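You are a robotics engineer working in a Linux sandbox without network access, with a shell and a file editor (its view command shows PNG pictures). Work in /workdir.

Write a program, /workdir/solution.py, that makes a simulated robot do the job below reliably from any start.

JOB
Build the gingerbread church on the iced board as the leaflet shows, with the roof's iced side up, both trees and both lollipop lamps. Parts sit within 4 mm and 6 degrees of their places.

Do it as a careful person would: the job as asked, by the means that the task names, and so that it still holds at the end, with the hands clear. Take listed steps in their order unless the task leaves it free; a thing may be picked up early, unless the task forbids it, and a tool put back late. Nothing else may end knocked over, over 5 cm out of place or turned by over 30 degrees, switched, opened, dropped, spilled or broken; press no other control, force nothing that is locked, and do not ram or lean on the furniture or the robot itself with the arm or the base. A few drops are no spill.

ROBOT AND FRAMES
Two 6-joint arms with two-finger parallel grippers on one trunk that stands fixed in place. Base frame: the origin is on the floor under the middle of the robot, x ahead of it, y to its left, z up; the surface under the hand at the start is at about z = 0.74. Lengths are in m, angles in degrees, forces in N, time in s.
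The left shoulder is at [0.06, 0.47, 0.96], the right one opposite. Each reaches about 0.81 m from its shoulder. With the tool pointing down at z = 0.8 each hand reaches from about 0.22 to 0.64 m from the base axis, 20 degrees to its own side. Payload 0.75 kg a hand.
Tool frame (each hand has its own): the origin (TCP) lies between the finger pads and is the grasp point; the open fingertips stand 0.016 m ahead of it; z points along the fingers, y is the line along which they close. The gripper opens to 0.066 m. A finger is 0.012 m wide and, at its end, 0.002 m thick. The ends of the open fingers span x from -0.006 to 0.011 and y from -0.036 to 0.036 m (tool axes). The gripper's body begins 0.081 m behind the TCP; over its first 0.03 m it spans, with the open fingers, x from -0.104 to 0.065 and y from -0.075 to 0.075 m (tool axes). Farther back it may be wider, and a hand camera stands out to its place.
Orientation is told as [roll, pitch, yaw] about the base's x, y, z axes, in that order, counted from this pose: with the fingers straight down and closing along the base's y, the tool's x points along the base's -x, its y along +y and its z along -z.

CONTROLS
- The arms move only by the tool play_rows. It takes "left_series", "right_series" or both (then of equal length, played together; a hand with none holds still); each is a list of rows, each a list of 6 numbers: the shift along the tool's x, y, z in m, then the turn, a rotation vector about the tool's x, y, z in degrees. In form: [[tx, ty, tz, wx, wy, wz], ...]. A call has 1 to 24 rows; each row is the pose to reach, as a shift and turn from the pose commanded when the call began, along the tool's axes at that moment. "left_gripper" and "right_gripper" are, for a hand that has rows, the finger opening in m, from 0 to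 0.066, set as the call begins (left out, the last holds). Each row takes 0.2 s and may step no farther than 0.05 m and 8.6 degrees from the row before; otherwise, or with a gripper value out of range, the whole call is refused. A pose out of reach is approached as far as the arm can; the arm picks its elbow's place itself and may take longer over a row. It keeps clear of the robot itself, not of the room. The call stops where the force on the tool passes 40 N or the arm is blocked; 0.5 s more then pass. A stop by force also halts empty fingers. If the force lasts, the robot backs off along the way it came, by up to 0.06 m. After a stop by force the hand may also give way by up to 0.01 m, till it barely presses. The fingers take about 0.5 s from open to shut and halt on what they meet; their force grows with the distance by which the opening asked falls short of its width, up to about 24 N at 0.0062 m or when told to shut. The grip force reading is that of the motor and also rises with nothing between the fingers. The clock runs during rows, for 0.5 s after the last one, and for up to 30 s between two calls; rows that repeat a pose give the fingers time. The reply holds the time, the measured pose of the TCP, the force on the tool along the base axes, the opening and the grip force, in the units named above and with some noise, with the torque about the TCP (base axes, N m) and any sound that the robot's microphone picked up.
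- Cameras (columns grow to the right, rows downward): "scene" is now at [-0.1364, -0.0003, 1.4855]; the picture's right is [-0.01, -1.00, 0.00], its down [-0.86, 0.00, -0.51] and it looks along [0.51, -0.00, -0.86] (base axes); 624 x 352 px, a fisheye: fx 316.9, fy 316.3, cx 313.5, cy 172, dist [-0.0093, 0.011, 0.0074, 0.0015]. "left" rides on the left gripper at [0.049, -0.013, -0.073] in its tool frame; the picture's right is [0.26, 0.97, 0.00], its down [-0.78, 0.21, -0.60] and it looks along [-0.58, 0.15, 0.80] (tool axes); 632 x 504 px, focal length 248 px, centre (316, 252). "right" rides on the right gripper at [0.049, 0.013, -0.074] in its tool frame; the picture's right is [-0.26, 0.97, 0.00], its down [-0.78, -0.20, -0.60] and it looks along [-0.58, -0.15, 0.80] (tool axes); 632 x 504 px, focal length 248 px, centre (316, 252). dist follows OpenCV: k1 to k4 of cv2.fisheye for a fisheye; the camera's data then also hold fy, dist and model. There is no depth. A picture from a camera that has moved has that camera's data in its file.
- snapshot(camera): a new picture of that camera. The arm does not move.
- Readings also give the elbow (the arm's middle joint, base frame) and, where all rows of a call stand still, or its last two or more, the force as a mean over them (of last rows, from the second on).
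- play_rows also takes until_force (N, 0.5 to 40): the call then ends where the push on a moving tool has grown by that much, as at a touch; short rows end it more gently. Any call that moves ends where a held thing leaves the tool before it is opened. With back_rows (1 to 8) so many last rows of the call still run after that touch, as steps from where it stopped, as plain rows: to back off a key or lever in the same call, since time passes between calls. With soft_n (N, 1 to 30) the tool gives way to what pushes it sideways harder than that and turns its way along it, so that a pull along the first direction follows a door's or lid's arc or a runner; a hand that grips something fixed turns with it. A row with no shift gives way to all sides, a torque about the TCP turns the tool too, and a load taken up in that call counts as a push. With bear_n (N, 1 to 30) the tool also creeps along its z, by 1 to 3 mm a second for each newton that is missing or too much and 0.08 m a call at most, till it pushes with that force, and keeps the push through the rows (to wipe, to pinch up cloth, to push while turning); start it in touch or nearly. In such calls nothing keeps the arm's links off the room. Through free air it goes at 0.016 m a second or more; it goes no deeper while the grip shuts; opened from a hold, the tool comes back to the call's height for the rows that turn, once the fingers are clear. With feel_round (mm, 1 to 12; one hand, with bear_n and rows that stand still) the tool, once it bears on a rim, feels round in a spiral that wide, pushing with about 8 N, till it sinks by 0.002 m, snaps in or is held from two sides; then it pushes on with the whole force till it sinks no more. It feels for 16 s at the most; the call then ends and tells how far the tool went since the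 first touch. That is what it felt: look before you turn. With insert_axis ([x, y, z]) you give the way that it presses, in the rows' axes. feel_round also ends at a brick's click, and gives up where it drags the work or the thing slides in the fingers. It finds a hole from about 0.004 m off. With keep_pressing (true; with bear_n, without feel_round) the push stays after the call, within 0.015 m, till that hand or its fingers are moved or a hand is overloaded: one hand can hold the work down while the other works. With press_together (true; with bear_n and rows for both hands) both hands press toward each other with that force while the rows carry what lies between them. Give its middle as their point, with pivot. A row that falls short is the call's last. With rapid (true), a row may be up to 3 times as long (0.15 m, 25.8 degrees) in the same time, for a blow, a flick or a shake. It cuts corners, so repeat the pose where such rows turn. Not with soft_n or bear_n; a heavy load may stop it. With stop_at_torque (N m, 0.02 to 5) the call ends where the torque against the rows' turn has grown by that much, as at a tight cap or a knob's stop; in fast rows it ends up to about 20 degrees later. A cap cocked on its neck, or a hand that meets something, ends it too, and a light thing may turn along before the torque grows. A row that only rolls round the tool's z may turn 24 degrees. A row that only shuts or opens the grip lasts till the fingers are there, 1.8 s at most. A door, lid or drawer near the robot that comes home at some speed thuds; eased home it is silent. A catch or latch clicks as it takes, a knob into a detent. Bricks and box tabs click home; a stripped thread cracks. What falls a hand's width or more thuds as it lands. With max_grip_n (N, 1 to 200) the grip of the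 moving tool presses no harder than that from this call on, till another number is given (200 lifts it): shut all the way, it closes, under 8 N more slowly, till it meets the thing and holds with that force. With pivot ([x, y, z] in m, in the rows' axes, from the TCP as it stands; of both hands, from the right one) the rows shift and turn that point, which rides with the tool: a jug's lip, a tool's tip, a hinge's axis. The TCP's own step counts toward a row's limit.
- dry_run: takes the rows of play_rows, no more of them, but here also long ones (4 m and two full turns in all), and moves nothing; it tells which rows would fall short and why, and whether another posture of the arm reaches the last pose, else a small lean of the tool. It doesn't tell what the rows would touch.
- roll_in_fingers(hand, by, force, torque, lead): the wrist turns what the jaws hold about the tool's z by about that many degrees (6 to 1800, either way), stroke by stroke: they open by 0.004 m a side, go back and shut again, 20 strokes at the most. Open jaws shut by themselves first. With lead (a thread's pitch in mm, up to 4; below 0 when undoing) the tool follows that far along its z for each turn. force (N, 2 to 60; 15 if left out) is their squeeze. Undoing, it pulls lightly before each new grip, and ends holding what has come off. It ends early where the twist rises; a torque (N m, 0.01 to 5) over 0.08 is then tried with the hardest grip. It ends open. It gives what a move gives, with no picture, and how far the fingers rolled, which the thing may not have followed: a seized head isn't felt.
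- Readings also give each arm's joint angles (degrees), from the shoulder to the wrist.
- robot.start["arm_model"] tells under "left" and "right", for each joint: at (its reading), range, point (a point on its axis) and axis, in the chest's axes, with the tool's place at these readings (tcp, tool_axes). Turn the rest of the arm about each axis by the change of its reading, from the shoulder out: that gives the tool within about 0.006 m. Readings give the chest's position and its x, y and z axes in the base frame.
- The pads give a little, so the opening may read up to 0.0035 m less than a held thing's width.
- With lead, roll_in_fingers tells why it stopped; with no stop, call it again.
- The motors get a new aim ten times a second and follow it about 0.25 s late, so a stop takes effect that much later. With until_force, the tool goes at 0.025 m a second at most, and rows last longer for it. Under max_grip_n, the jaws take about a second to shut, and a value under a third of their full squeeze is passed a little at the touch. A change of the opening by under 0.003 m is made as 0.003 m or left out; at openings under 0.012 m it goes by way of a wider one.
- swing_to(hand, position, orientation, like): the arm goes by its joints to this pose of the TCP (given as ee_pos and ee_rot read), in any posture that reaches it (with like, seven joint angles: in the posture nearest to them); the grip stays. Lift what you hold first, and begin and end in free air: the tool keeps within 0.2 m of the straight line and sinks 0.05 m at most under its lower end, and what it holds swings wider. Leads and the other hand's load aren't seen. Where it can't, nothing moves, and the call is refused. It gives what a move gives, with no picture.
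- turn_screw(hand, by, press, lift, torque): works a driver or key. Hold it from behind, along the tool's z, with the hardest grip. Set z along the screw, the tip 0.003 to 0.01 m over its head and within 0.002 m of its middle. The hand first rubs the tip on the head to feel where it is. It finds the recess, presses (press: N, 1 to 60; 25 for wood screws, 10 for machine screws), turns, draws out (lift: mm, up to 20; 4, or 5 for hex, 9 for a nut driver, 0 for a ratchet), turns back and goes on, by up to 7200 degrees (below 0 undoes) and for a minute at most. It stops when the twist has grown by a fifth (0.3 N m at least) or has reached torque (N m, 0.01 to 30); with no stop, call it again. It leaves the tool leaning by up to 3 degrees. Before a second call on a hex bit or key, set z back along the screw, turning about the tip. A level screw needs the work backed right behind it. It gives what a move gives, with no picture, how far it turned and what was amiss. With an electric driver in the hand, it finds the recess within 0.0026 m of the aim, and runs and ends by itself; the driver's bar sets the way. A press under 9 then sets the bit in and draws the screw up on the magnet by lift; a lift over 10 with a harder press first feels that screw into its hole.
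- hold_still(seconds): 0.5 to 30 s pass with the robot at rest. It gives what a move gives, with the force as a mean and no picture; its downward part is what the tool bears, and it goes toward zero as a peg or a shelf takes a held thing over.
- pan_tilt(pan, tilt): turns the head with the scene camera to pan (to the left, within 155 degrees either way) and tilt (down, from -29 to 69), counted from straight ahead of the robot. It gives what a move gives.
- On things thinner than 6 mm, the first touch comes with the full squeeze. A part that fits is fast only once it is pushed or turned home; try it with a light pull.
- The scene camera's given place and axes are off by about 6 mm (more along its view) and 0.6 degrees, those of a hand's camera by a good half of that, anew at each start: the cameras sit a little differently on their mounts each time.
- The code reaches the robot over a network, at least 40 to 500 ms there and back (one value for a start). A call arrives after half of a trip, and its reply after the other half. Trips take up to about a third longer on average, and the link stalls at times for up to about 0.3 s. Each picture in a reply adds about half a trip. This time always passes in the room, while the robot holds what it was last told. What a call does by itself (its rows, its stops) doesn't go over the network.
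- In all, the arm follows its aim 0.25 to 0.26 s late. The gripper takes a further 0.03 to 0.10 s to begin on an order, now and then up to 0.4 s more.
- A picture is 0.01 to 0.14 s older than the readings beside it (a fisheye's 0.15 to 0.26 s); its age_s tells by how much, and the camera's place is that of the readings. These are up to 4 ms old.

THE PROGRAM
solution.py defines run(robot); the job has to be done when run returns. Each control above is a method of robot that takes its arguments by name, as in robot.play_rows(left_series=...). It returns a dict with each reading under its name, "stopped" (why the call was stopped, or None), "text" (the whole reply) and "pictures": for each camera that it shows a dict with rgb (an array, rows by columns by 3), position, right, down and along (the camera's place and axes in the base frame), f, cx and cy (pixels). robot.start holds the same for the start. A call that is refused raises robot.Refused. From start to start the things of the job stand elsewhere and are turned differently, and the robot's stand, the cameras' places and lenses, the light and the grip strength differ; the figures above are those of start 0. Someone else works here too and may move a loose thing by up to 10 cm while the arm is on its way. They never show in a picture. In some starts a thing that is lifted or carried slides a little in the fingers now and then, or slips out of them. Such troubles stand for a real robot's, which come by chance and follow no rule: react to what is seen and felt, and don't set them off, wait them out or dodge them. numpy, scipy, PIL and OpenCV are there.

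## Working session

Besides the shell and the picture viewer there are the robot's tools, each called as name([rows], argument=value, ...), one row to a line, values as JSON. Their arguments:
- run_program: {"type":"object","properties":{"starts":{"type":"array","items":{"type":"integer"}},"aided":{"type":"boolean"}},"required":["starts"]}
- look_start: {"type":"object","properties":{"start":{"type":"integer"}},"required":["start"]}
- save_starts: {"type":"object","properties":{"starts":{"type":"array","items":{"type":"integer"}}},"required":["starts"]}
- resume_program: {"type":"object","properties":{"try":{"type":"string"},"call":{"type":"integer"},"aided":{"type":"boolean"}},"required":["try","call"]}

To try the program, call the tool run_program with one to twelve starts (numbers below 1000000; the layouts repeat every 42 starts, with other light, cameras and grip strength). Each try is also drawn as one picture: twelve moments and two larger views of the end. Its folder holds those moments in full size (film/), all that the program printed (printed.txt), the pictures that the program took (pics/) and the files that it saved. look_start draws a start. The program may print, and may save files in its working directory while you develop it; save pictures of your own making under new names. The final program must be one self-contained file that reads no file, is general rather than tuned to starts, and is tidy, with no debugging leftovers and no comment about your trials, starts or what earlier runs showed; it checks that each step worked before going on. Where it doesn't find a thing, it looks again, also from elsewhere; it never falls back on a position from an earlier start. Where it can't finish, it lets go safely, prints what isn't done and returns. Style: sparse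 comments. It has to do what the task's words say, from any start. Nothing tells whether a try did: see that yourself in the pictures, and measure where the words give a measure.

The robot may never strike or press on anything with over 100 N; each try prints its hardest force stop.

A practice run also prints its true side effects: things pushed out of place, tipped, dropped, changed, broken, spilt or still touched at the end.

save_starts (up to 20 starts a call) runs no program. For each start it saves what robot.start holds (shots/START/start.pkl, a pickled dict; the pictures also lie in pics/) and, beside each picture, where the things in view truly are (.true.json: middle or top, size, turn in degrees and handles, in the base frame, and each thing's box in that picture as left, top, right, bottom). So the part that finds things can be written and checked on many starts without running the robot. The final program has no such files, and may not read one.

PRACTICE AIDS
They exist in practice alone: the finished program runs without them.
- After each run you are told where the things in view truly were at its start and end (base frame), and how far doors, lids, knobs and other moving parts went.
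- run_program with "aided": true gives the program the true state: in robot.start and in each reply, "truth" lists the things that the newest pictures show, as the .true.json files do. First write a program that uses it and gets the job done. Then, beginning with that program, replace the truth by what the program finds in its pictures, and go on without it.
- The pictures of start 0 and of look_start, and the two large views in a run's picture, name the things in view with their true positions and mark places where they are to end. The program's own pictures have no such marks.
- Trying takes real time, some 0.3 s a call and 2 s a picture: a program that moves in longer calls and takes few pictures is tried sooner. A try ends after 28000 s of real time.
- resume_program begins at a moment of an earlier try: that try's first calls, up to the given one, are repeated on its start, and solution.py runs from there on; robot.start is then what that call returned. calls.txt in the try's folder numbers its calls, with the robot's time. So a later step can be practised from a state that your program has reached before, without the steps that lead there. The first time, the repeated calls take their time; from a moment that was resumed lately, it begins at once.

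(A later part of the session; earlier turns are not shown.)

```bash
cd /workdir; cat src/j_work.py
```

```text
# ---------------------------------------------------------------- the work

DOUBTFUL = 2


def squeeze(kind, width):
    """In N. A lamp's head and the spire dent, and plates crack when they are pressed edge to edge."""
    return {'lollipop': 3, 'spire': 5}.get(kind, 8 if width > 25 else 18)


class Builder(Planner):
    """Finds the parts, carries each to its place and checks it there."""

    def __init__(self, robot):
        super().__init__(robot)
        self.goals, self.confirmed, self.missing = leaflet(), None, set()

    def find_from_above(self, body):
        for hand in self.hands:
            self.park(hand)
        for pan, tilt in ((0, 52), (0, 42), (25, 55), (-25, 55)):
            self.robot.pan_tilt(pan=pan, tilt=tilt)
            if self.find_big(self.picture('scene', self.head), body):
                return
        raise Failed('the %s was not found' % body.kind)

    def overview(self, hand, spot, bodies, error, distance=260):
        """A picture from high up, searched for the parts that are missing. Returns it if it fitted."""
        picture = self.watch(hand, spot, bodies, error, (distance - 20, distance + 20), elevations=(45, 88), room=28)
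        for part in self.parts if picture else ():
            if not part.known or not part.parent and part.seen > 40 and part.fit < World.FAIR:
                self.hunt(part, picture, hand.camera, self.at_rest)
        return picture

    def calibrate(self, hand, tray):
        """Looks at a tray and at the board from three sides each. Returns whether the pictures agree."""
        outward = 1 if hand.side == 'left' else -1
        error = np.eye(len(self.world.P))[np.r_[hand.joints.slot, hand.camera.slot]]
        error *= np.repeat([300, 100, 1 / MM], [6, 3, 3])[:, None]
        tours = {tray: [(-50, 100, 30, 290), (-190, 30, 20, 260), (-190, 170, 20, 260)], self.board: [(0, 0, 0, 260)] * 3}
        for body, stops in tours.items():
            bodies = [b for b in self.things if body in (b, b.parent)]
            fitted = [self.overview(hand, apply(body.pose, np.array([x, outward * y, z]) * MM), bodies, error, distance)
                      for x, y, z, distance in stops]
            if fitted.count(None) > 1:
                return False
        return True

    def survey(self):
        for hand in self.hands:
            self.anchor(hand, self.home(hand))
        for body in (*self.trays, self.board):
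            self.find_from_above(body)
        self.leaflet_anchor = self.trays[0].pose
        for hand, tray in zip(self.hands, self.trays):
            saved = self.world.save()
            for _ in range(4):
                if self.calibrate(hand, tray):
                    break
                self.world.load(saved)
                for body in (tray, self.board):
                    self.find_from_above(body)
            else:
                raise Failed("the %s camera's pictures do not agree" % hand.side)
            self.park(hand)
        self.surveyed = True
        for part in self.parts:
            if not part.known:
                part.local = self.trays[part.kind != 'lollipop'].pose @ shift(-210)

    def free_hand_near(self, spot):
        return min(self.hands, key=lambda hand: (bool(hand.held), norm(SHOULDER[hand.side] - spot)))

    def pose_error(self, body, against):
        error = self.error_rows(body, [against], moved(EYE, body.middle), [20, 20, 20])
        return error * (np.r_[norm(np.cross(body.pose[:3, 2], np.eye(3))), 1, 1, 1][:, None] if body.kind in BARRELS else 1)

    def confirm(self, body, views=3, tolerance=1.3):
        """Looks from a few sides; returns whether the body is where it is thought to be."""
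        hand, fits, placed = self.free_hand_near(body.middle), [], body.parent is self.board
        on_ridge = placed and body.kind == 'candy cane'
        self.park(self.other(hand))
        for _ in range(5 if on_ridge else views):
            error = self.pose_error(body, self.board if placed else hand.camera)
            picture = self.watch(hand, body.middle, [body] + [self.board] * placed, error, suspects=[body],
                                 elevations=(65, 88) if on_ridge else (8, 70))
            if picture and body.seen > 20:
                fits.append(body.fit)
                if body.fit > World.GOOD and self.uncertainty(error) < tolerance:
                    break
        body.strikes, self.confirmed = 0, body
        if placed:
            return not fits or max(fits) > World.FAIR + 0.05
        return len(fits) > 0 and np.mean(fits[-2:]) > World.GOOD - 0.05

    def lose(self, part):
        self.world.attach(part, None, part.pose, spread(0, 0))
        part.known = False
        for goal in self.goals:
            goal.part = None if goal.part is part else goal.part

    def search(self, part):
        """Looks over the table, first where the part was last."""
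        last = np.r_[part.middle[:2], TABLE]
        spots = [np.array([x, y, TABLE]) for x in (0.3, 0.45, 0.6) for y in np.arange(-0.5, 0.7, 0.16)]
        for spot in [last] * (3 if last[0] > 0.1 else 0) + sorted(spots, key=lambda spot: norm(spot - last)):
            hand = self.free_hand_near(spot)
            self.park(self.other(hand))
            picture = self.overview(hand, spot, [self.board], np.zeros((1, len(self.world.P))), 240)
            if picture and not part.known:
                self.hunt(part, picture, hand.camera, self.leaning)
            if part.known and self.confirm(part):
                self.missing.discard(part)
                return
            part.known = False
        self.missing.add(part)
        raise Failed('the %s was not found' % part.kind)

    def draw_board_near(self):
        """Slides the board toward the robot by a lamp socket, so that both arms reach all of it."""
        board, T = self.board, self.board.pose
        front = apply(T, board.shape.corners)[:, 0].min()
        way = min(T[0, 3] - 0.35, front - (self.leaflet_anchor[0, 3] - 0.28)) / MM

        def run_up(b):
            gaps = [b.shape.clearance(BOARD_SLAB.skin, inv(b.pose) @ shift(-d) @ T) for d in np.arange(0, max(way, 0) + 5, 5)]
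            return next((5 * k - 5 for k, gap in enumerate(gaps) if gap < min(gaps[0] - 1, 5)), way)

        for part in self.parts:
            if part.known and not part.parent and run_up(part) < way - 25:
                self.put_aside(part, [(board.shape, shift(-way) @ T)])
        way = min(run_up(b) for b in self.things if b.known and not b.parent and b is not board)
        if way < 25:
            return
        G = np.array([shift(u, FRONT_V, 7) @ spin @ turn('y', tilt) @ DOWN @ shift(-3, 0, -12)
                      for u in LAMP_U for spin in SPINS for tilt in (-30, -15, 0, 15, 30)])
        stage = Stage(self.hands, T[None], norm(G[:, :3, 3]) / (40 * MM) + 8 * G[:, 2, 2], G, [34] * len(G), [34] * len(G), 0,
                      self.obstacles())
        best = stage.settle(np.array([reach_cost(hand, np.array([T @ G, shift(-way) @ T @ G])) for hand in self.hands]))
        if best:
            hand = self.hands[best[0]]
            self.park(self.other(hand))
            self.close_on(hand, board, G[best[1]], 18)
            before = hand.tool.pose
            self.line(hand, shift(-way) @ before, 8)
            after = moved(board.pose, (hand.tool.pose - before)[:3, 3] * [1, 1, 0])
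            self.world.attach(board, None, after, level(5, 2, 0.3, 0.5), moved(EYE, hand.tool.pose[:3, 3]))
            self.let_go(hand, 40)
            self.look(hand, [board])
            board.strikes = DOUBTFUL if board.fit < World.GOOD else 0
            self.park(hand)

    def clear_site(self):
        """Moves lamps away that would be hard to get at beside the finished church."""
        church = [(SHAPES[goal.kind], self.board.pose @ goal.at) for goal in self.goals[:-2]]
        for part in self.parts:
            if part.known and part.kind == 'lollipop':
                stages = [self.picking(part, *grasps(part.kind, True), 40, obstacles)
                          for obstacles in (self.obstacles([part]), self.obstacles(self.parts, extra=church))]
                now, later = (stage.costs[best] if (best := stage.settle(0)) else np.inf for stage in stages)
                if later > now + 3:
                    self.put_aside(part, church, self.goals[-2])

    def pinch(self, hand, width):
        """Asks for a stick's very width until the fingers catch it; asked for less, they would crush it."""
        for _ in range(14):
            self.grip(hand, width + 0.1, 5, max_grip_n=200)
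            if not hand.empty(width):
                return
            self.grip(hand, self.rng.uniform(9, 14), 3)

    def close_on(self, hand, body, G, width):
        before, around = body.pose @ G @ shift(z=-BACK_OFF), self.obstacles([body], [self.other(hand)])
        narrow = max((opened(body.kind, width, room) for room in (ROOM_TO_GRASP, 12, ROOM_TO_LET_GO)),
                     key=lambda w: w / 10 + around.clearance(gripper_skin(w), body.pose @ G, 4))
        obstacles = self.obstacles(arms=[self.other(hand)])
        free = [w for w in (Hand.WIDE, 45) if obstacles.clearance(hand.skin(hand.solve(before)[0], w)) > 10]
        self.go(hand, before, max(free + [narrow]))
        expected = body.middle
        self.look(hand, [body] * (self.other(hand).held is not body))
        least, self.confirmed = 0.12 if body is self.confirmed else World.FAIR, None
        if body.seen > 25 and body.fit < least or norm(body.middle - expected) > 6 * MM:
            body.strikes = DOUBTFUL
            raise Failed('the %s is not where it was' % body.kind)
        self.grip(hand, narrow)
        for _ in range(3):
            self.line(hand, body.pose @ G @ shift(z=-22))
            self.line(hand, body.pose @ G, 6)
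            if apart(hand.tool.pose, body.pose @ G)[0] < 3:
                break
        if width < Hand.THIN:
            self.pinch(hand, width)
        else:
            self.grip(hand, 0, 6, max_grip_n=squeeze(body.kind, width))
        if hand.empty(width) or hand.opening > width + 2:
            self.let_go(hand, narrow)
            self.world.loosen(body, spread(3, 4) if body in self.parts else level(3, 4))
            body.strikes = DOUBTFUL
            raise Failed('the fingers missed the ' + body.kind)

    def take(self, hand, part, G, width):
        self.close_on(hand, part, G, width)
        slid = expm(logm(inv(part.pose @ G) @ hand.tool.pose) * [0, 1, 0, 1, 0, 1])
        self.world.attach(part, hand.tool, hand.tool.pose @ inv(G @ slid), spread((1, 2, 1), (1, 0.3, 1)), hand.tool.pose)
        hand.held, hand.width = part, width

    def pick_up(self, part, lift):
        """Takes a part, wherever it is to go. Returns the hand, or None if neither can."""
        G, widths, costs = grasps(part.kind, part.parent is not self.board)
        stage = self.picking(part, G, widths, costs + 0.5 * self.rng.random(len(costs)), lift, self.obstacles([part]))
        if not (best := stage.settle(0)):
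            return None
        hand = self.hands[best[0]]
        self.park(self.other(hand))
        self.take(hand, part, inv(part.pose) @ stage.chosen[best] @ G[best[1]], widths[best[1]])
        return hand

    def put_aside(self, part, keep_clear=(), goal=None):
        """Lays a part on the open table and finds it there. Returns whether it could be picked up."""
        hand = self.holder(part)
        if not hand and self.confirm(part) and (hand := self.pick_up(part, 40)):
            self.line(hand, shift(z=40) @ hand.tool.pose, 7)
        if hand:
            self.set_down(hand, keep_clear, goal)
            self.search(part)
        return bool(hand)

    def let_go(self, hand, opening):
        self.follow(hand, [hand.q])  # An arm that still presses would spring aside.
        if hand.held:
            self.grip(hand, hand.width + 3.2, 4)  # Between close fingers it cannot start to topple.
        self.grip(hand, opening, 3)
        hand.held = None
        self.line(hand, hand.tool.pose @ shift(z=-BACK_OFF), 7)

    def measure_held(self, hand, against, focus, tolerance, keep_clear=()):
        """Looks at the held part with the other hand until its pose is known well enough."""
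        part, watcher = hand.held, self.other(hand)
        self.world.loosen(part, spread((0.5, 3, 0.5), (1.5, 0.1, 1.5)), hand.tool.pose)
        spin = 0 if part.kind in BARRELS else part.shape.radius / MM / 2
        error = self.error_rows(part, against, moved(part.pose, focus - part.pose[:3, 3]), [20, 20, spin])
        bodies, fits = [part] + [b for b in against if b.shape], []
        for _ in range(3):
            if self.watch(watcher, focus, bodies, error, suspects=bodies, extra=keep_clear) and part.seen > 25:
                fits.append(min(b.fit for b in bodies if b.seen > 25))
                if fits[-1] > World.FAIR and self.uncertainty(error) < tolerance:
                    return
        if fits and fits[-1] < World.FAIR and np.mean(fits) < World.FAIR + 0.07:
            raise Failed('things do not look as expected around the held ' + part.kind)

    def measure_over(self, goal, hand, T):
        """Measures the held part against what it is to stand on, leaving the way to the tool pose T free."""
        self.look(hand, [self.board])
        way = [solid for K in (T, T @ shift(z=-BACK_OFF), shift(z=goal.hover) @ T)
               for solid in gripper(K, Hand.WIDE) + hand.arm(hand.solve(K)[0])]
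        self.measure_held(hand, [g.part for g in goal.supports] or [self.board], hand.held.pose[:3, 3] - [0, 0, 10 * MM], 0.9, way)

    def carry(self, part, goal):
        """Brings the part above its place. Returns the hand and the pose, relative to the target, to let go at."""
        for k in range(8):
            if hand := self.holder(part):
                self.park(self.other(hand))
            holds, release, cost = self.plan(part, goal)
            awkward = not holds or part.kind == 'lollipop' and cost > 16 and not k
            if awkward and part.kind in BARRELS and self.put_aside(part, goal=goal):
                continue
            if not holds:
                raise Failed('no way to carry the ' + part.kind)
            if not hand:
                hand, G, width, _ = holds[0]
                self.park(self.other(hand))
                self.take(hand, part, G, width)
                self.line(hand, shift(z=40) @ hand.tool.pose, 7)
                continue
            planned, other = inv(part.local), self.other(hand)
            if len(holds) > 1:
                _, G, width, at = holds[1]
                self.go(hand, at @ planned)
                self.measure_held(hand, [other.camera], part.middle, 1.5)
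            else:
                T = self.board.pose @ goal.target() @ release @ planned
                self.go(hand, shift(z=goal.hover) @ T)
                self.measure_over(goal, hand, T)
            mm, degrees = apart(planned, inv(part.local))
            if mm > 4 or degrees > 7:
                continue
            if len(holds) == 1:
                return hand, release
            self.take(other, part, G, width)
            self.let_go(hand, opened(part.kind, hand.width, ROOM_TO_GRASP))
        raise Failed('the %s never came to lie well in a hand' % part.kind)

    def glance(self, goal, hand):
        """The other hand looks again, from where it is. Returns whether it clearly saw the held part."""
        self.world.loosen(hand.held, spread((0.1, 1, 0.1), (0.5, 0.03, 0.5)), hand.tool.pose)
        self.look(self.other(hand), [hand.held] + [g.part for g in goal.supports])
        return hand.held.seen > 40 and hand.held.fit > World.FAIR

    def peck(self, goal, hand, place, top, bottom):
        """Lines the part up just above a tight passage and sinks, barely pressing. Returns whether it got through."""
        part = hand.held

        def height():
            return (part.pose - place(0))[2, 3] / MM

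        bias = np.zeros(3)
        for k in range(8):
            above, low = (place(top + lift) @ inv(part.local) for lift in (10, 3))
            self.dip(hand, moved(above, bias), moved(low, bias), 4)
            bias += [0.4, 0.4, 0] * (low - hand.tool.pose)[:3, 3]
            if not k:
                self.glance(goal, hand)
            point = part.pose[:3, 3] + [0, 0, top * MM / 3]
            off = logm(moved(place(top + 3), -point) @ inv(moved(part.pose, -point)))
            if not top or norm(off * [15, 15, 30, 1 / MM, 1 / MM, 0]) < 0.6 + 0.13 * k:
                break
        else:
            return False
        lag = goal.lag * max(1, norm(hand.tool.pose[:2, 3] - SHOULDER[hand.side][:2]) / 0.48) ** 2
        level = (top + 3 + height()) / 2
        for aim in [*np.arange(top - 3.5, 0.5, -1.5), 0, -1.3, -2.5]:
            self.sink(hand, level - aim)
            level = aim
            if height() - aim > lag:
                return False
            if height() < (bottom - 4 if bottom else goal.low_enough):
                break
        return True

    def seat(self, goal, hand, release):
        """Lowers the part into its place, measuring anew wherever it catches, and lets go."""
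        part, aim = hand.held, np.zeros(2)

        def place(lift):
            return shift(*aim, lift) @ self.board.pose @ goal.target(lift) @ release

        def height():
            return (part.pose - place(0))[2, 3] / MM

        def rise(to):
            self.line(hand, shift(z=max(to - height(), 0)) @ hand.tool.pose, 4)

        def measure():
            self.world.loosen(self.board, level(0.1, 0.4))
            for support in goal.supports:
                self.world.loosen(support.part, spread(0.4, 0.3))
            self.measure_over(goal, hand, place(0) @ inv(part.local))
            return True

        def landed(check, within):
            return (height() < within + 1 and check()
                    and (apply(part.pose, part.shape.corners) - apply(place(0), part.shape.corners))[:, 2].max() < within * MM)

        try:
            for attempt in range(10):
                spiral = 0.45 * np.sqrt(max(attempt - 1, 0)) * np.array([np.cos(2.4 * attempt), np.sin(2.4 * attempt)])
                gates, aim = goal.ahead(height()), spiral if attempt else self.board.pose[:2, :2] @ goal.toward_place()
                if attempt or height() < gates[0][0] + 7:
                    rise(gates[0][0] + 10)
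                    measure()
                for gate in gates:
                    if not self.peck(goal, hand, place, *gate):
                        break
                within = min(2 + 0.4 * attempt, 3.4)
                if landed(lambda: self.glance(goal, hand), within) or landed(measure, within):
                    break
            else:
                raise Failed('the %s does not go in' % part.kind)
        except Failed:
            rise(goal.hover)
            raise
        if part.kind == 'lollipop':
            self.stand_up(goal, hand)
        self.leave(goal, hand)

    def stand_up(self, goal, hand):
        """Holds a lamp upright in the middle of its socket; let go any other way, it topples and wedges aslant."""
        part, height = hand.held, 3
        for k in range(6):
            plumb = expm(np.r_[np.cross(part.pose[:3, 2], [0, 0, 1]), 0, 0, 0]) @ part.pose
            plumb[:3, 3] = (self.board.pose @ goal.at)[:3, 3]
            if norm((plumb - part.pose)[:2, 3]) > 7 * MM:
                return
            try:
                self.dip(hand, *(shift(z=height + lift) @ plumb @ inv(part.local) for lift in (4.5, 0)), 1.7)
            except Failed:
                return
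            if k < 2:
                self.glance(goal, hand)
            off = logm(inv(shift(z=height) @ plumb) @ part.pose)
            if norm(off * [60, 60, 0, 1 / MM, 1 / MM, 0.6 / MM]) < 0.6 + 0.1 * k:
                break

    def leave(self, goal, hand):
        """Lets go of the part in its place and looks at what it and its supports do."""
        part, world, supports = hand.held, self.world, [g.part for g in goal.supports]
        drift = np.clip((inv(self.board.pose) @ part.pose - goal.target())[:2, 3] / MM, -goal.slack, goal.slack)
        world.attach(part, self.board, self.board.pose @ shift(*drift) @ goal.target(), spread(goal.play, goal.slide))
        goal.part = part
        self.let_go(hand, opened(part.kind, hand.width, ROOM_TO_LET_GO))
        world.loosen(self.board, level(0.1, 0.3))
        for support in supports:
            world.loosen(support, spread((1, 0.3, 0.3), 0.3))
        fits = []
        for looker in (self.other(hand), hand):
            self.look(looker, [part, *supports])
            fits += [part.fit] if part.seen > 25 else []
        if min(fits, default=0) < World.GOOD - 0.05 or part.kind == 'candy cane':
            part.strikes = DOUBTFUL

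    def buried(self, part):
        """Whether parts of later steps lie on it."""
        placed = [g.part for g in self.goals if g.part]
        later = placed[placed.index(part) + 1:] if part in placed else []
        return max(self.world.overlap(part, shift(z=z) @ part.pose, later) for z in (4, 8, 12)) > 1.5

    def straighten(self, goal):
        """Has a close look at a part that seems to stand off, and if it does, puts it in anew."""
        part = goal.part
        goal.nudges -= 1
        self.world.loosen(part, spread(1.5, 1.5))
        release = goal.releases[0][0]
        if not self.confirm(part):
            self.lose(part)
        elif goal.crooked() and (hand := self.pick_up(part, release[2, 3] / MM + goal.gates[-1][0] + 10)):
            if part.kind == 'lollipop':
                with contextlib.suppress(Failed):
                    self.measure_over(goal, hand, hand.tool.pose)
                self.stand_up(goal, hand)
                self.leave(goal, hand)
            else:
                self.seat(goal, hand, release)

    def inspect(self):
        """Looks the finished church over once more, the parts that topple easily first."""
        goals = [goal for goal in self.goals if not self.buried(goal.part)]
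        for goal in goals:
            self.world.loosen(goal.part, spread(goal.play, 0.6 * goal.slide))
        for goal in goals[::-1]:
            if self.uncertainty(self.pose_error(goal.part, self.board)) > 1.2 and not self.confirm(goal.part, 2, 1):
                goal.part.strikes = DOUBTFUL

    def tidy_up(self):
        """Parks the arms and has another look at all that is in doubt."""
        for hand in self.hands:
            if hand.held and hand.empty(hand.width):
                self.lose(hand.held)
                hand.held = None
        for hand in sorted(self.hands, key=lambda hand: bool(hand.held)):
            self.park(hand)
        for body in sorted(self.things, key=lambda body: -body.middle[2] if body in self.parts else -9):
            doubtful = body.known and body.strikes >= DOUBTFUL and not self.holder(body)
            if doubtful and not self.buried(body) and not self.confirm(body):
                if body in self.parts:
                    self.lose(body)
                elif body is self.board or any(part.parent is body for part in self.parts):
                    saved = self.world.save()
                    self.find_from_above(body)
                    if not self.confirm(body):
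                        self.world.load(saved)
        for part in self.parts:
            if not part.known and part not in self.missing:
                self.search(part)
        for goal in self.goals:
            if goal.part and (goal.part.parent is not self.board or goal.miss() > 3 and not self.buried(goal.part)):
                goal.part = None

    def install(self, goal):
        for hand in self.hands:
            if hand.held and hand.held.kind != goal.kind:
                self.put_aside(hand.held)
        spare = [p for p in self.parts if p.kind == goal.kind and p not in [g.part for g in self.goals]]
        spare.sort(key=lambda p: (not self.holder(p), not p.known, norm(p.middle - self.board.middle)))
        part = spare[0 if self.holder(spare[0]) else goal.setbacks // 2 % len(spare)]
        if not part.known:
            goal.setbacks += 2
            self.search(part)
            goal.setbacks -= 2
        elif not part.parent and not self.confirm(part):
            self.lose(part)
            raise Failed('the %s is not where it was' % part.kind)
        elif self.holder(part) and goal.setbacks == 4 and part.kind != 'roof panel':
            self.put_aside(part)
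        self.seat(goal, *self.carry(part, goal))

    def build(self):
        self.survey()
        for _ in range(3):
            with contextlib.suppress(Failed):
                self.tidy_up()
                self.draw_board_near()
                self.clear_site()
        inspected, goal = False, self.goals[0]
        while goal.setbacks < 7:
            try:
                self.tidy_up()
                busy = any(hand.held for hand in self.hands)
                askew = [g for g in self.goals if g.part and g.nudges and g.crooked() and not busy and not self.buried(g.part)]
                empty = [g for g in self.goals if not g.part]
                if askew or empty:
                    inspected, goal = False, (askew + empty)[0]
                    (self.straighten if askew else self.install)(goal)
                elif inspected:
                    return
                else:
                    self.inspect()
                    inspected = True
            except Failed as problem:
                goal.setbacks += 1
                print('Trying again:', problem)
        raise Failed('the %s could not be put in its place' % goal.kind)

    def set_down(self, hand, keep_clear=(), goal=None):
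        """Lays what the hand holds on a spot of the table with room around it, ready to be taken to the goal."""
        part, options = hand.held, []
        obstacles, things = self.obstacles([part], [self.other(hand)], keep_clear), Obstacles([*self.world.placed([part]), *keep_clear])
        skin = np.r_[gripper_skin(opened(part.kind, hand.width, ROOM_TO_GRASP)), placed_skin(part.shape.skin, part.local)]
        for k, (x, y, yaw, tilt, roll) in enumerate(self.rng.uniform((-220, -720, 0, 0, 0), (50, 300, 360, 80, 360), (2000, 5))):
            T = turn('z', yaw) @ (turn('y', tilt) @ DOWN @ turn('z', roll) if k % 2 else hand.tool.pose)
            T[:3, 3] += apply(self.leaflet_anchor, np.array([x, y, 0]) * MM) - apply(T @ part.local, part.shape.middle)
            T[2, 3] += TABLE + 3 * MM - (apply(T, skin[:, :3])[:, 2] - skin[:, 3]).min()
            cost = reach_cost(hand, np.array([T, shift(z=50) @ T, T @ shift(z=-BACK_OFF)]))
            if np.isfinite(cost):
                height, room = apply(T @ part.local, part.shape.middle)[2] / MM, things.clearance(part.shape.skin, T @ part.local, 70)
                options.append((cost + height / 2 - room / 10, T))
        free = (T for _, T in sorted(options, key=lambda option: option[0]) if obstacles.clearance(skin, T) > 2
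                and all(things.clearance(hand.skin(q, loaded=False)) > 10 for q in hand.solve(np.array([T, T @ shift(z=-BACK_OFF)]))[0]))
        spots = list(itertools.islice(free, 24))
        if goal:
            lying = functools.partial(types.SimpleNamespace, kind=part.kind, parent=None)
            spots.sort(key=lambda T: self.plan(lying(pose=resting(part.kind, T @ part.local)), goal)[2] + T[2, 3] / (3 * MM))
        for T in spots:
            if self.travel(hand, hand.solve(shift(z=50) @ T)[0]):
                self.line(hand, T, 5)
                break
        self.lose(part)
        self.let_go(hand, opened(part.kind, hand.width, ROOM_TO_GRASP))

    def finish(self):
        """Frees and parks the hands, and tells what is not done."""
        for hand in self.hands:
            with contextlib.suppress(Failed):
                if hand.held:
                    self.set_down(hand)
            with contextlib.suppress(Failed):
                self.park(hand)
        for goal in self.goals:
            if not goal.part or goal.miss() > 1:
                print('Not done: %s %s.' % (goal.kind, 'sits askew' if goal.part else 'is not in its place'))


def run(robot):
    builder = Builder(robot)
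    try:
        builder.build()
    except Failed as problem:
        print('Giving up:', problem)
    builder.finish()
```

View /workdir/runs/076_start257/film.png

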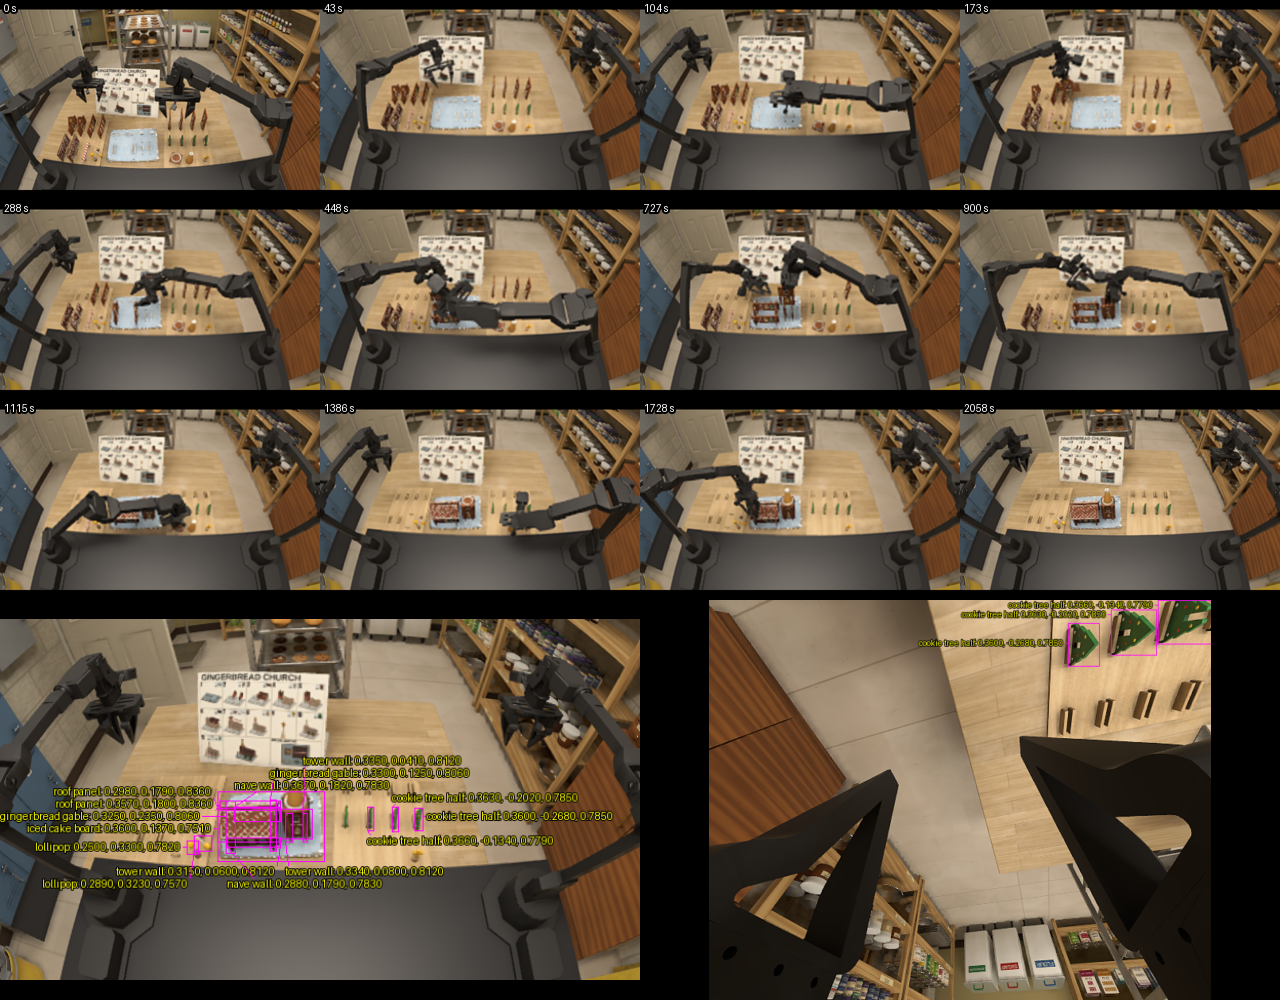

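```bash
cd /workdir; cat src/h_sight.py; cat sh.py; ls runs/076_start257/pics | grep png | tr '\n' ' '
```

```text
# ---------------------------------------------------------------- finding things

RACKS = {
    'left tray': [(kind, shift(x, y)) for kind, x, ys in (('nave wall', 0, (0, 66)), ('gable', 0, (134, 200)),
                                                          ('roof panel', -170, (134, 200))) for y in ys]
                 + [('candy cane', shift(-170, 66, 13) @ turn('y', 90))],
    'right tray': [(tier + kind, shift(x, -y)) for kind, x in ((' tower wall', 0), (' tree half', -115))
                   for tier, y in zip(('lower', 'lower', 'upper', 'upper'), RACK_PITCH)]
                  + [('cross', shift(-230, -185, 12) @ turn('z', 90))],
}
LOOSE = ('cap', 'spire', 'lollipop', 'lollipop')
RESTS = {'cap': [EYE], 'spire': [EYE, turn('y', 99)], 'lollipop': [turn('y', 83), EYE],
         'candy cane': [turn('y', 90)]}
PLATE_RESTS = [turn('x', 90), turn('x', -90), EYE]
TELLTALE = {'spire': WAFFLE, 'lollipop': YELLOW, 'cross': YELLOW, 'candy cane': RED, 'lower tree half': GREEN,
            'upper tree half': GREEN}


def resting(kind, T):
    """Where a round part comes to rest when it is let go just above the table."""
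    shape = SHAPES[kind]
    rest = turn('z', np.arctan2(T[1, 2], T[0, 2]) / DEG) @ min(RESTS[kind], key=lambda rest: abs(rest[2, 2] - T[2, 2]))
    return moved(rest, np.r_[(apply(T, shape.middle) - apply(rest, shape.middle))[:2], TABLE - apply(rest, shape.corners)[:, 2].min()])


def template(items):
    return (np.concatenate([apply(T, SHAPES[kind].core[:24]) for kind, T in items]),
            np.concatenate([SHAPES[kind].core_hue[:24] for kind, _ in items]))


def board_template():
    icing = np.stack(np.meshgrid(np.linspace(-124, 124, 13), np.linspace(-92, 92, 10), [0]), -1).reshape(-1, 3) * MM
    beads = SHAPES['board'].balls[1::2, :3]
    icing = icing[norm(icing[:, None] - beads).min(1) > 13 * MM]
    return np.r_[icing, beads], np.r_[np.full(len(icing), BLUE), np.full(len(beads), WHITE)]


class Sight(Routes):
    """Takes pictures, picks viewpoints and searches for things."""

    def __init__(self, robot):
        super().__init__(robot)
        world = self.world
        self.neck = Body(world, 'neck', None, EYE, spread(0, 0))
        self.head = Body(world, 'camera', self.neck, EYE, spread(0.6, (5, 5, 9)))
        self.board, *self.trays = (Body(world, kind, None, EYE, spread(0, 0)) for kind in ('board', *RACKS))
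        self.parts = [Body(world, kind, tray, T, spread((0.5, 0.2, 5 if kind == 'cross' else 0.4), (0.7, 0.3, 0.3)))
                      for tray in self.trays for kind, T in RACKS[tray.kind]]
        self.parts += [Body(world, kind, None, EYE, spread(0, 0)) for kind in LOOSE]
        self.things = [self.board, *self.trays, *self.parts]
        for b in self.things:
            b.known = False
        self.gains, self.roughly_known = {}, set()
        self.lens = {side: Picture(robot.start['pictures'][side], np.ones(3)) for side in SIDES}

    def picture(self, name, camera):
        data = self.robot.snapshot(camera=name)['pictures'][name]
        if name == 'scene':
            self.neck.local = read_camera(data)
        else:
            hand = self.hands[SIDES.index(name)]
            hand.read(read_camera(data) @ inv(hand.mount))
        if name not in self.gains:
            self.gains[name] = Picture(data, np.ones(3)).balance(camera.pose)
        return Picture(data, self.gains[name])

    def look(self, hand, suspects=()):
        """Takes a picture and fits what is near; the suspects may have slid or been pushed."""
        picture, eye = self.picture(hand.side, hand.camera), hand.camera.pose[:3, 3]
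        near = [b for b in self.things if norm(b.middle - eye) < 380 * MM and not {b, b.parent} & self.roughly_known]
        saved = self.world.save()
        self.world.absorb(picture, hand.camera, [b for b in self.things if b in suspects or b in near])
        if not self.surveyed and self.world.agreement() < World.GOOD - 0.05:
            self.world.load(saved)
            return None
        for body in suspects:
            if body.seen > 25 and body.fit < World.GOOD:
                if body.parent in [h.tool for h in self.hands]:
                    self.world.refit(picture, hand.camera, body, spread((1.5, 7, 1.5), (4, 0.5, 4)), body.parent.pose)
                else:
                    sigma = spread(3, 4) if body in self.parts else level(3, 8)
                    self.world.refit(picture, hand.camera, body, sigma, moved(EYE, body.middle))
            if body.kind == 'candy cane' and body.parent is self.board and body.fit > World.GOOD:
                self.world.find_ends(picture, hand.camera, body)
        for body in self.things:
            if body.seen > 40:
                body.strikes = 0 if body.fit > World.GOOD else body.strikes + (body.fit < World.FAIR)
        return picture

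    def find_big(self, picture, body):
        """Searches the head camera's picture for the board or a tray with what stands in its racks."""
        standing = [(b.kind, b.local) for b in self.parts if b.parent is body]
        if body is self.board:
            points = [np.concatenate(column) for column in zip(board_template(), *[template([item]) for item in standing])]
            T, spans = shift(450, 50, 750), (250, 400, 180)
        else:
            points, T, spans = template(standing), shift(500, 300 if body is self.trays[0] else -100, 748), (220, 330, 36)
        for steps, blur in (((12, 12, 9), 3), ((4, 4, 3), 1.5), ((1.5, 1.5, 1), 1)):
            score, T = picture.sweep(self.head.pose, *points, T, spans, steps, blur)
            spans = 1.5 * np.array(steps)
        if body is self.board:
            score, T = max((picture.sweep(self.head.pose, *points, T @ turn('z', a), (8, 8, 3), (2, 2, 1), 1) for a in (0, 180)),
                           key=lambda found: found[0])
        if score < 0.25:
            return False
        self.world.attach(body, None, T, level(2.5, 14))
        self.roughly_known.add(body)  # A glimpse of its corner would be matched wrongly.
        for b in self.parts:
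            b.known |= b.parent is body
        return True

    def at_rest(self, body, picture, eye, rays):
        """Scored poses in which the body, lying or standing on the table, would make the patch of colour along the rays."""
        shape = body.shape
        for rest in RESTS.get(body.kind, PLATE_RESTS):
            anchor = apply(rest, shape.core[shape.core_hue == TELLTALE.get(body.kind, BROWN)].mean(0))
            height = TABLE + 5 * MM + anchor[2] - apply(rest, shape.corners)[:, 2].min()
            spot = eye[:3, 3] + rays.mean(0) * (height - eye[2, 3]) / rays[:, 2].mean()
            points, step = apply(rest, shape.core) - anchor, 1 + shape.radius / MM / 20
            score, T = picture.sweep(eye, points, shape.core_hue, moved(EYE, spot), (4 * step, 4 * step, 180), (step, step, 4), 1)
            yield score, T @ moved(rest, -anchor)

    def leaning(self, body, picture, eye, rays):
        """The same for a body that may lean any way: a random search over its turn, its line of sight and its foot's height."""
        shape, patch = body.shape, picture.pixels(eye, eye[:3, 3] + rays[:50]).astype(np.float32)
        core, size = shape.core - shape.middle, shape.radius * -rays[:, 2].mean() / (eye[2, 3] - TABLE)
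        turns, aims = self.rng.standard_normal((1, 3000, 4)), np.r_[rays.mean(0), 0] + np.zeros((1, 3000, 4))
        for scale in (1, 0.6, 0.4, 0.25, 0.15, 0.1):
            noise = scale * self.rng.standard_normal((2, *turns.shape)) * np.minimum(np.arange(turns.shape[1]), 1)[:, None]
            turns, aims = unit(turns + 0.2 * noise[0]), aims + noise[1] * [*[size / 5] * 3, 6 * MM]
            R, aims[..., 3] = Rotation.from_quat(turns.reshape(-1, 4)).as_matrix(), np.clip(aims[..., 3], 0, 12 * MM)
            X, (*ray, foot) = core @ R.transpose(0, 2, 1), aims.reshape(-1, 4).T
            middles = eye[:3, 3] + (ray * (TABLE + foot - X[..., 2].min(1) - eye[2, 3]) / ray[2]).T
            pixels = picture.pixels(eye, X + middles[:, None]).astype(np.float32)
            gaps = np.min([norm(pixels[:, k, None] - patch) for k in range(len(core))], axis=0) / (picture.f * size / 6)
            scores = picture.hue_at(pixels, shape.core_hue, 1).mean(1) * np.mean(1 / (1 + gaps ** 4), 1)
            scores += 0.08 * R[:, :, 2] @ body.pose[:3, 2]
            best = np.argsort(-scores)[:16] if scale == 1 else 90 * np.arange(16) + scores.reshape(16, 90).argmax(1)
            turns, aims = (np.repeat(a.reshape(-1, 1, 4)[best], 90, 1) for a in (turns, aims))
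        return [(scores[k], pose(R[k], middles[k] - R[k] @ shape.middle)) for k in best]

    def hunt(self, body, picture, camera, ways):
        """Tries poses at each unexplained patch of the body's colour, and takes the best if it is wholly in view."""
        world, shape, eye = self.world, body.shape, camera.pose
        hue, known, body.known = TELLTALE.get(body.kind, BROWN), body.known, False
        count, labels, stats, _ = cv2.connectedComponentsWithStats((picture.hue_map(hue, 1) > 0.6).astype(np.uint8))
        scenery, guesses = world.scenery(eye), []
        for k in 1 + np.argsort(-stats[1:, 4])[:30]:
            if stats[k, 4] < 12:
                break
            rays = picture.rays(eye, self.rng.permutation(np.argwhere(labels == k)[:, ::-1])[:300])
            rays = rays[np.isin(scenery.hue[scenery.cast(rays)[1]], (ANY, WOOD, BLUE, WHITE))]
            if len(rays) < max(10, min(stats[k, 4], 300) / 4) or rays[:, 2].mean() > -0.2:
                continue
            spot = eye[:3, 3] + rays.mean(0) * (TABLE + 25 * MM - eye[2, 3]) / rays[:, 2].mean()
            if 0.15 < spot[0] < 0.75 and abs(spot[1]) < 0.85 and norm(spot - eye[:3, 3]) < 0.45:
                guesses += ways(body, picture, eye, rays)
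        saved, best = world.save(), (0, None, 0, False)
        others = [b for b in self.parts if b.known]
        for score, T in sorted(guesses, key=lambda guess: -guess[0])[:4 if ways == self.at_rest else 8]:
            if score < 0.45:
                break
            for sigma in (spread((4, 4, 12), 4), spread((2, 2, 5), 2.5)):
                world.attach(body, camera, T, sigma, moved(EYE, apply(T, shape.middle)))
                world.update(picture, camera, [body], guess=world.coarse_step(picture, camera, [body]))
                T = body.pose
            evidence, core = (body.fit - 0.5) * body.seen, apply(T, shape.core)
            if body.fit > 0.58 and evidence > max(best[0], 8):
                if all(np.mean(b.shape.distance(apply(inv(b.pose), core)) < MM) < 0.1 for b in others):
                    best = evidence, world.save(), body.fit, picture.shows(picture.pixels(eye, core)).all()
            world.load(saved)
        if best[3]:
            body.fit, body.strikes = best[2], 0
            world.load(best[1])
            world.detach(body)
            world.loosen(body, spread(3, 3), moved(EYE, body.middle))
        body.known |= known

    def viewpoints(self, hand, focus, distances, count, extra=(), elevations=(8, 70), room=15):
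        """Free postures whose camera has the focus before or between the open fingers."""
        azimuth, elevation, roll, aim, distance = self.rng.uniform(*zip((0, 360), elevations, (0, 360), (4, 32), distances), (3000, 5)).T
        sight = Rotation.from_euler('ZYZ', np.c_[azimuth, 90 + elevation, roll], degrees=True)
        poses = np.tile(EYE, (len(aim), 1, 1))
        poses[:, :3, :3] = (sight * Rotation.from_rotvec(np.outer(aim, [0, DEG, 0]))).as_matrix()
        poses[:, :3, 3] = focus - sight.apply(np.outer(distance, [0, 0, MM])) - poses[:, :3, :3] @ hand.camera.local[:3, 3]
        qs, margins = hand.solve(poses)
        obstacles = self.obstacles(arms=[self.other(hand)], extra=extra)
        free = (q for q in qs[margins > 5][:400] if obstacles.clearance(hand.skin(q, Hand.WIDE), reach=room + 1) > room)
        return list(itertools.islice(free, count))

    def best_views(self, hand, bodies, error, candidates):
        """Sorts postures by the variance that a picture of the bodies would leave in `error` (rows over the state)."""
        world, present, ranked = self.world, hand.joints.q, []
        G = np.concatenate([world.jacobian(b) for b in bodies])
        prior, cross = G @ world.P @ G.T, error @ world.P @ G.T
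        for q in candidates:
            hand.joints.q = q - hand.joints.local
            found = world.outlines(self.lens[hand.side], hand.camera, bodies, 0)
            wobble = np.tile(adjoint(hand.camera.pose) * spread(0.15, 0.6), (len(bodies), 1))
            H = np.zeros_like(prior)
            for b, o in found.items():
                k = slice(6 * bodies.index(b), 6 * bodies.index(b) + 6)
                H[k, k] = (o.jacobian.T * o.trust * np.where(o.faint, 0.1, 0.7)) @ o.jacobian
            noise = wobble @ wobble.T + block_diag(*[sight_error(b, hand.camera.pose) for b in bodies])
            gain = np.linalg.solve(np.eye(len(H)) + H @ (prior + noise), H)
            left = np.trace(error @ world.P @ error.T - cross @ gain @ cross.T)
            ranked.append(np.sqrt(max(left, 0)) * (1 + 0.05 * norm(hand.joints.q - present)))
        hand.joints.q = present
        return [candidates[k] for k in np.argsort(ranked)]

    def watch(self, hand, focus, bodies, error, distances=(140, 270), suspects=(), **limits):
        """Takes a picture from the most telling viewpoint that the arm can get to."""
        self.roughly_known -= set(bodies)
        for span in (distances, (distances[1], distances[1] + 90)):
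            for q in self.best_views(hand, bodies, error, self.viewpoints(hand, focus, span, 24, **limits))[:4]:
                if self.travel(hand, q, Hand.WIDE):
                    return self.look(hand, suspects)
        return None

    def error_rows(self, body, others, frame, levers):
        """Rows over the state: the body's error against the others, in mm, at a frame with these levers for turns."""
        J = self.world.jacobian(body) - np.mean([self.world.jacobian(b) for b in others], axis=0)
        return np.r_[levers, np.ones(3) / MM][:, None] * (adjoint(inv(frame)) @ J)

    def uncertainty(self, error):
        return np.sqrt(np.trace(error @ self.world.P @ error.T))
import sys,glob
from tools import *
run=sorted(glob.glob('runs/%s*'%sys.argv[1]))[0];sc=float(sys.argv[2]);n=int(sys.argv[3])
ims=[]
for a in sys.argv[4:]:
    a,*crop=a.split(':')
    if a.isdigit(): a=str(min((int(f[-8:-4]) for f in glob.glob(f'{run}/v*.jpg')),key=lambda k:abs(k-int(a))))
    f=(glob.glob(f'{run}/v{int(a):04d}.jpg') if a.isdigit() else glob.glob(f'{run}/**/{a}*',recursive=True))[0];im=load(f)
    if '/pics/' in f and 'scene' not in f: im=im[::-1,::-1]
    if crop: x,y,w,h=map(int,crop[0].split(','));im=im[y:y+h,x:x+w]
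    ims.append(label(cv2.resize(np.ascontiguousarray(im),None,fx=sc,fy=sc,interpolation=cv2.INTER_AREA if sc<1 else cv2.INTER_CUBIC),a))
save('tmp/a.png',grid(ims,n))
000_left.png 000_right.png 000_scene.png 005_scene.png 007_scene.png 009_scene.png 012_left.png 015_left.png 018_left.png 021_left.png 024_left.png 027_left.png 032_right.png 035_right.png 038_right.png 041_right.png 043_right.png 046_right.png 052_right.png 055_right.png 059_right.png 063_left.png 074_left.png 077_right.png 079_right.png 083_right.png 089_right.png 090_left.png 096_left.png 106_left.png 109_right.png 111_right.png 118_right.png 123_right.png 124_left.png 130_left.png 140_left.png 143_right.png 146_right.png 159_right.png 169_right.png 171_right.png 176_right.png 177_left.png 184_left.png 193_left.png 197_right.png 199_right.png 208_right.png 218_right.png 220_right.png 225_right.png 226_left.png 233_right.png 241_right.png 243_left.png 246_left.png 248_left.png 254_left.png 259_left.png 260_right.png 266_right.png 274_right.png 276_left.png 278_left.png 280_left.png 290_left.png 295_left.png 296_right.png 300_right.png 309_right.png 311_left.png 314_left.png 316_left.png 322_left.png 329_left.png 331_left.png 337_left.png 338_right.png 343_right.png 352_right.png 355_left.png 359_left.png 361_left.png 366_right.png 371_left.png 374_left.png 376_left.png 384_left.png 386_left.png 391_left.png 392_right.png 397_left.png 406_left.png 409_right.png 411_right.png 415_right.png 420_right.png 421_left.png 427_left.png 430_left.png 439_left.png 441_right.png 444_right.png 449_right.png 454_right.png 455_left.png 459_right.png 463_left.png 472_left.png 475_right.png 477_right.png 485_right.png 490_right.png 491_left.png 497_left.png 505_left.png 507_right.png 509_right.png 512_right.png 514_right.png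 519_right.png 520_left.png 522_right.png 524_right.png 526_right.png 528_left.png 530_right.png 532_right.png 534_right.png 536_right.png 539_right.png 545_right.png 546_left.png 552_left.png 555_left.png 557_left.png 559_left.png 561_left.png 564_right.png 568_right.png 575_right.png 577_left.png 579_left.png 581_left.png 588_left.png 593_left.png 594_right.png 600_left.png 602_left.png 604_left.png 606_left.png 608_left.png 610_left.png 620_left.png 622_left.png 626_left.png 628_left.png 630_left.png 633_left.png 635_left.png 641_left.png 644_right.png 646_right.png 648_right.png 654_right.png 660_right.png 661_left.png 665_left.png 668_left.png 671_left.png 673_left.png 675_left.png 677_left.png 679_left.png 684_left.png 694_left.png 696_left.png 698_left.png 700_left.png 702_left.png 705_left.png 716_left.png 718_left.png 720_left.png 722_left.png 724_left.png 727_left.png 737_left.png 739_left.png 742_left.png 744_left.png 746_left.png 748_left.png 758_left.png 761_left.png 765_left.png 767_left.png 769_left.png 773_left.png 
```

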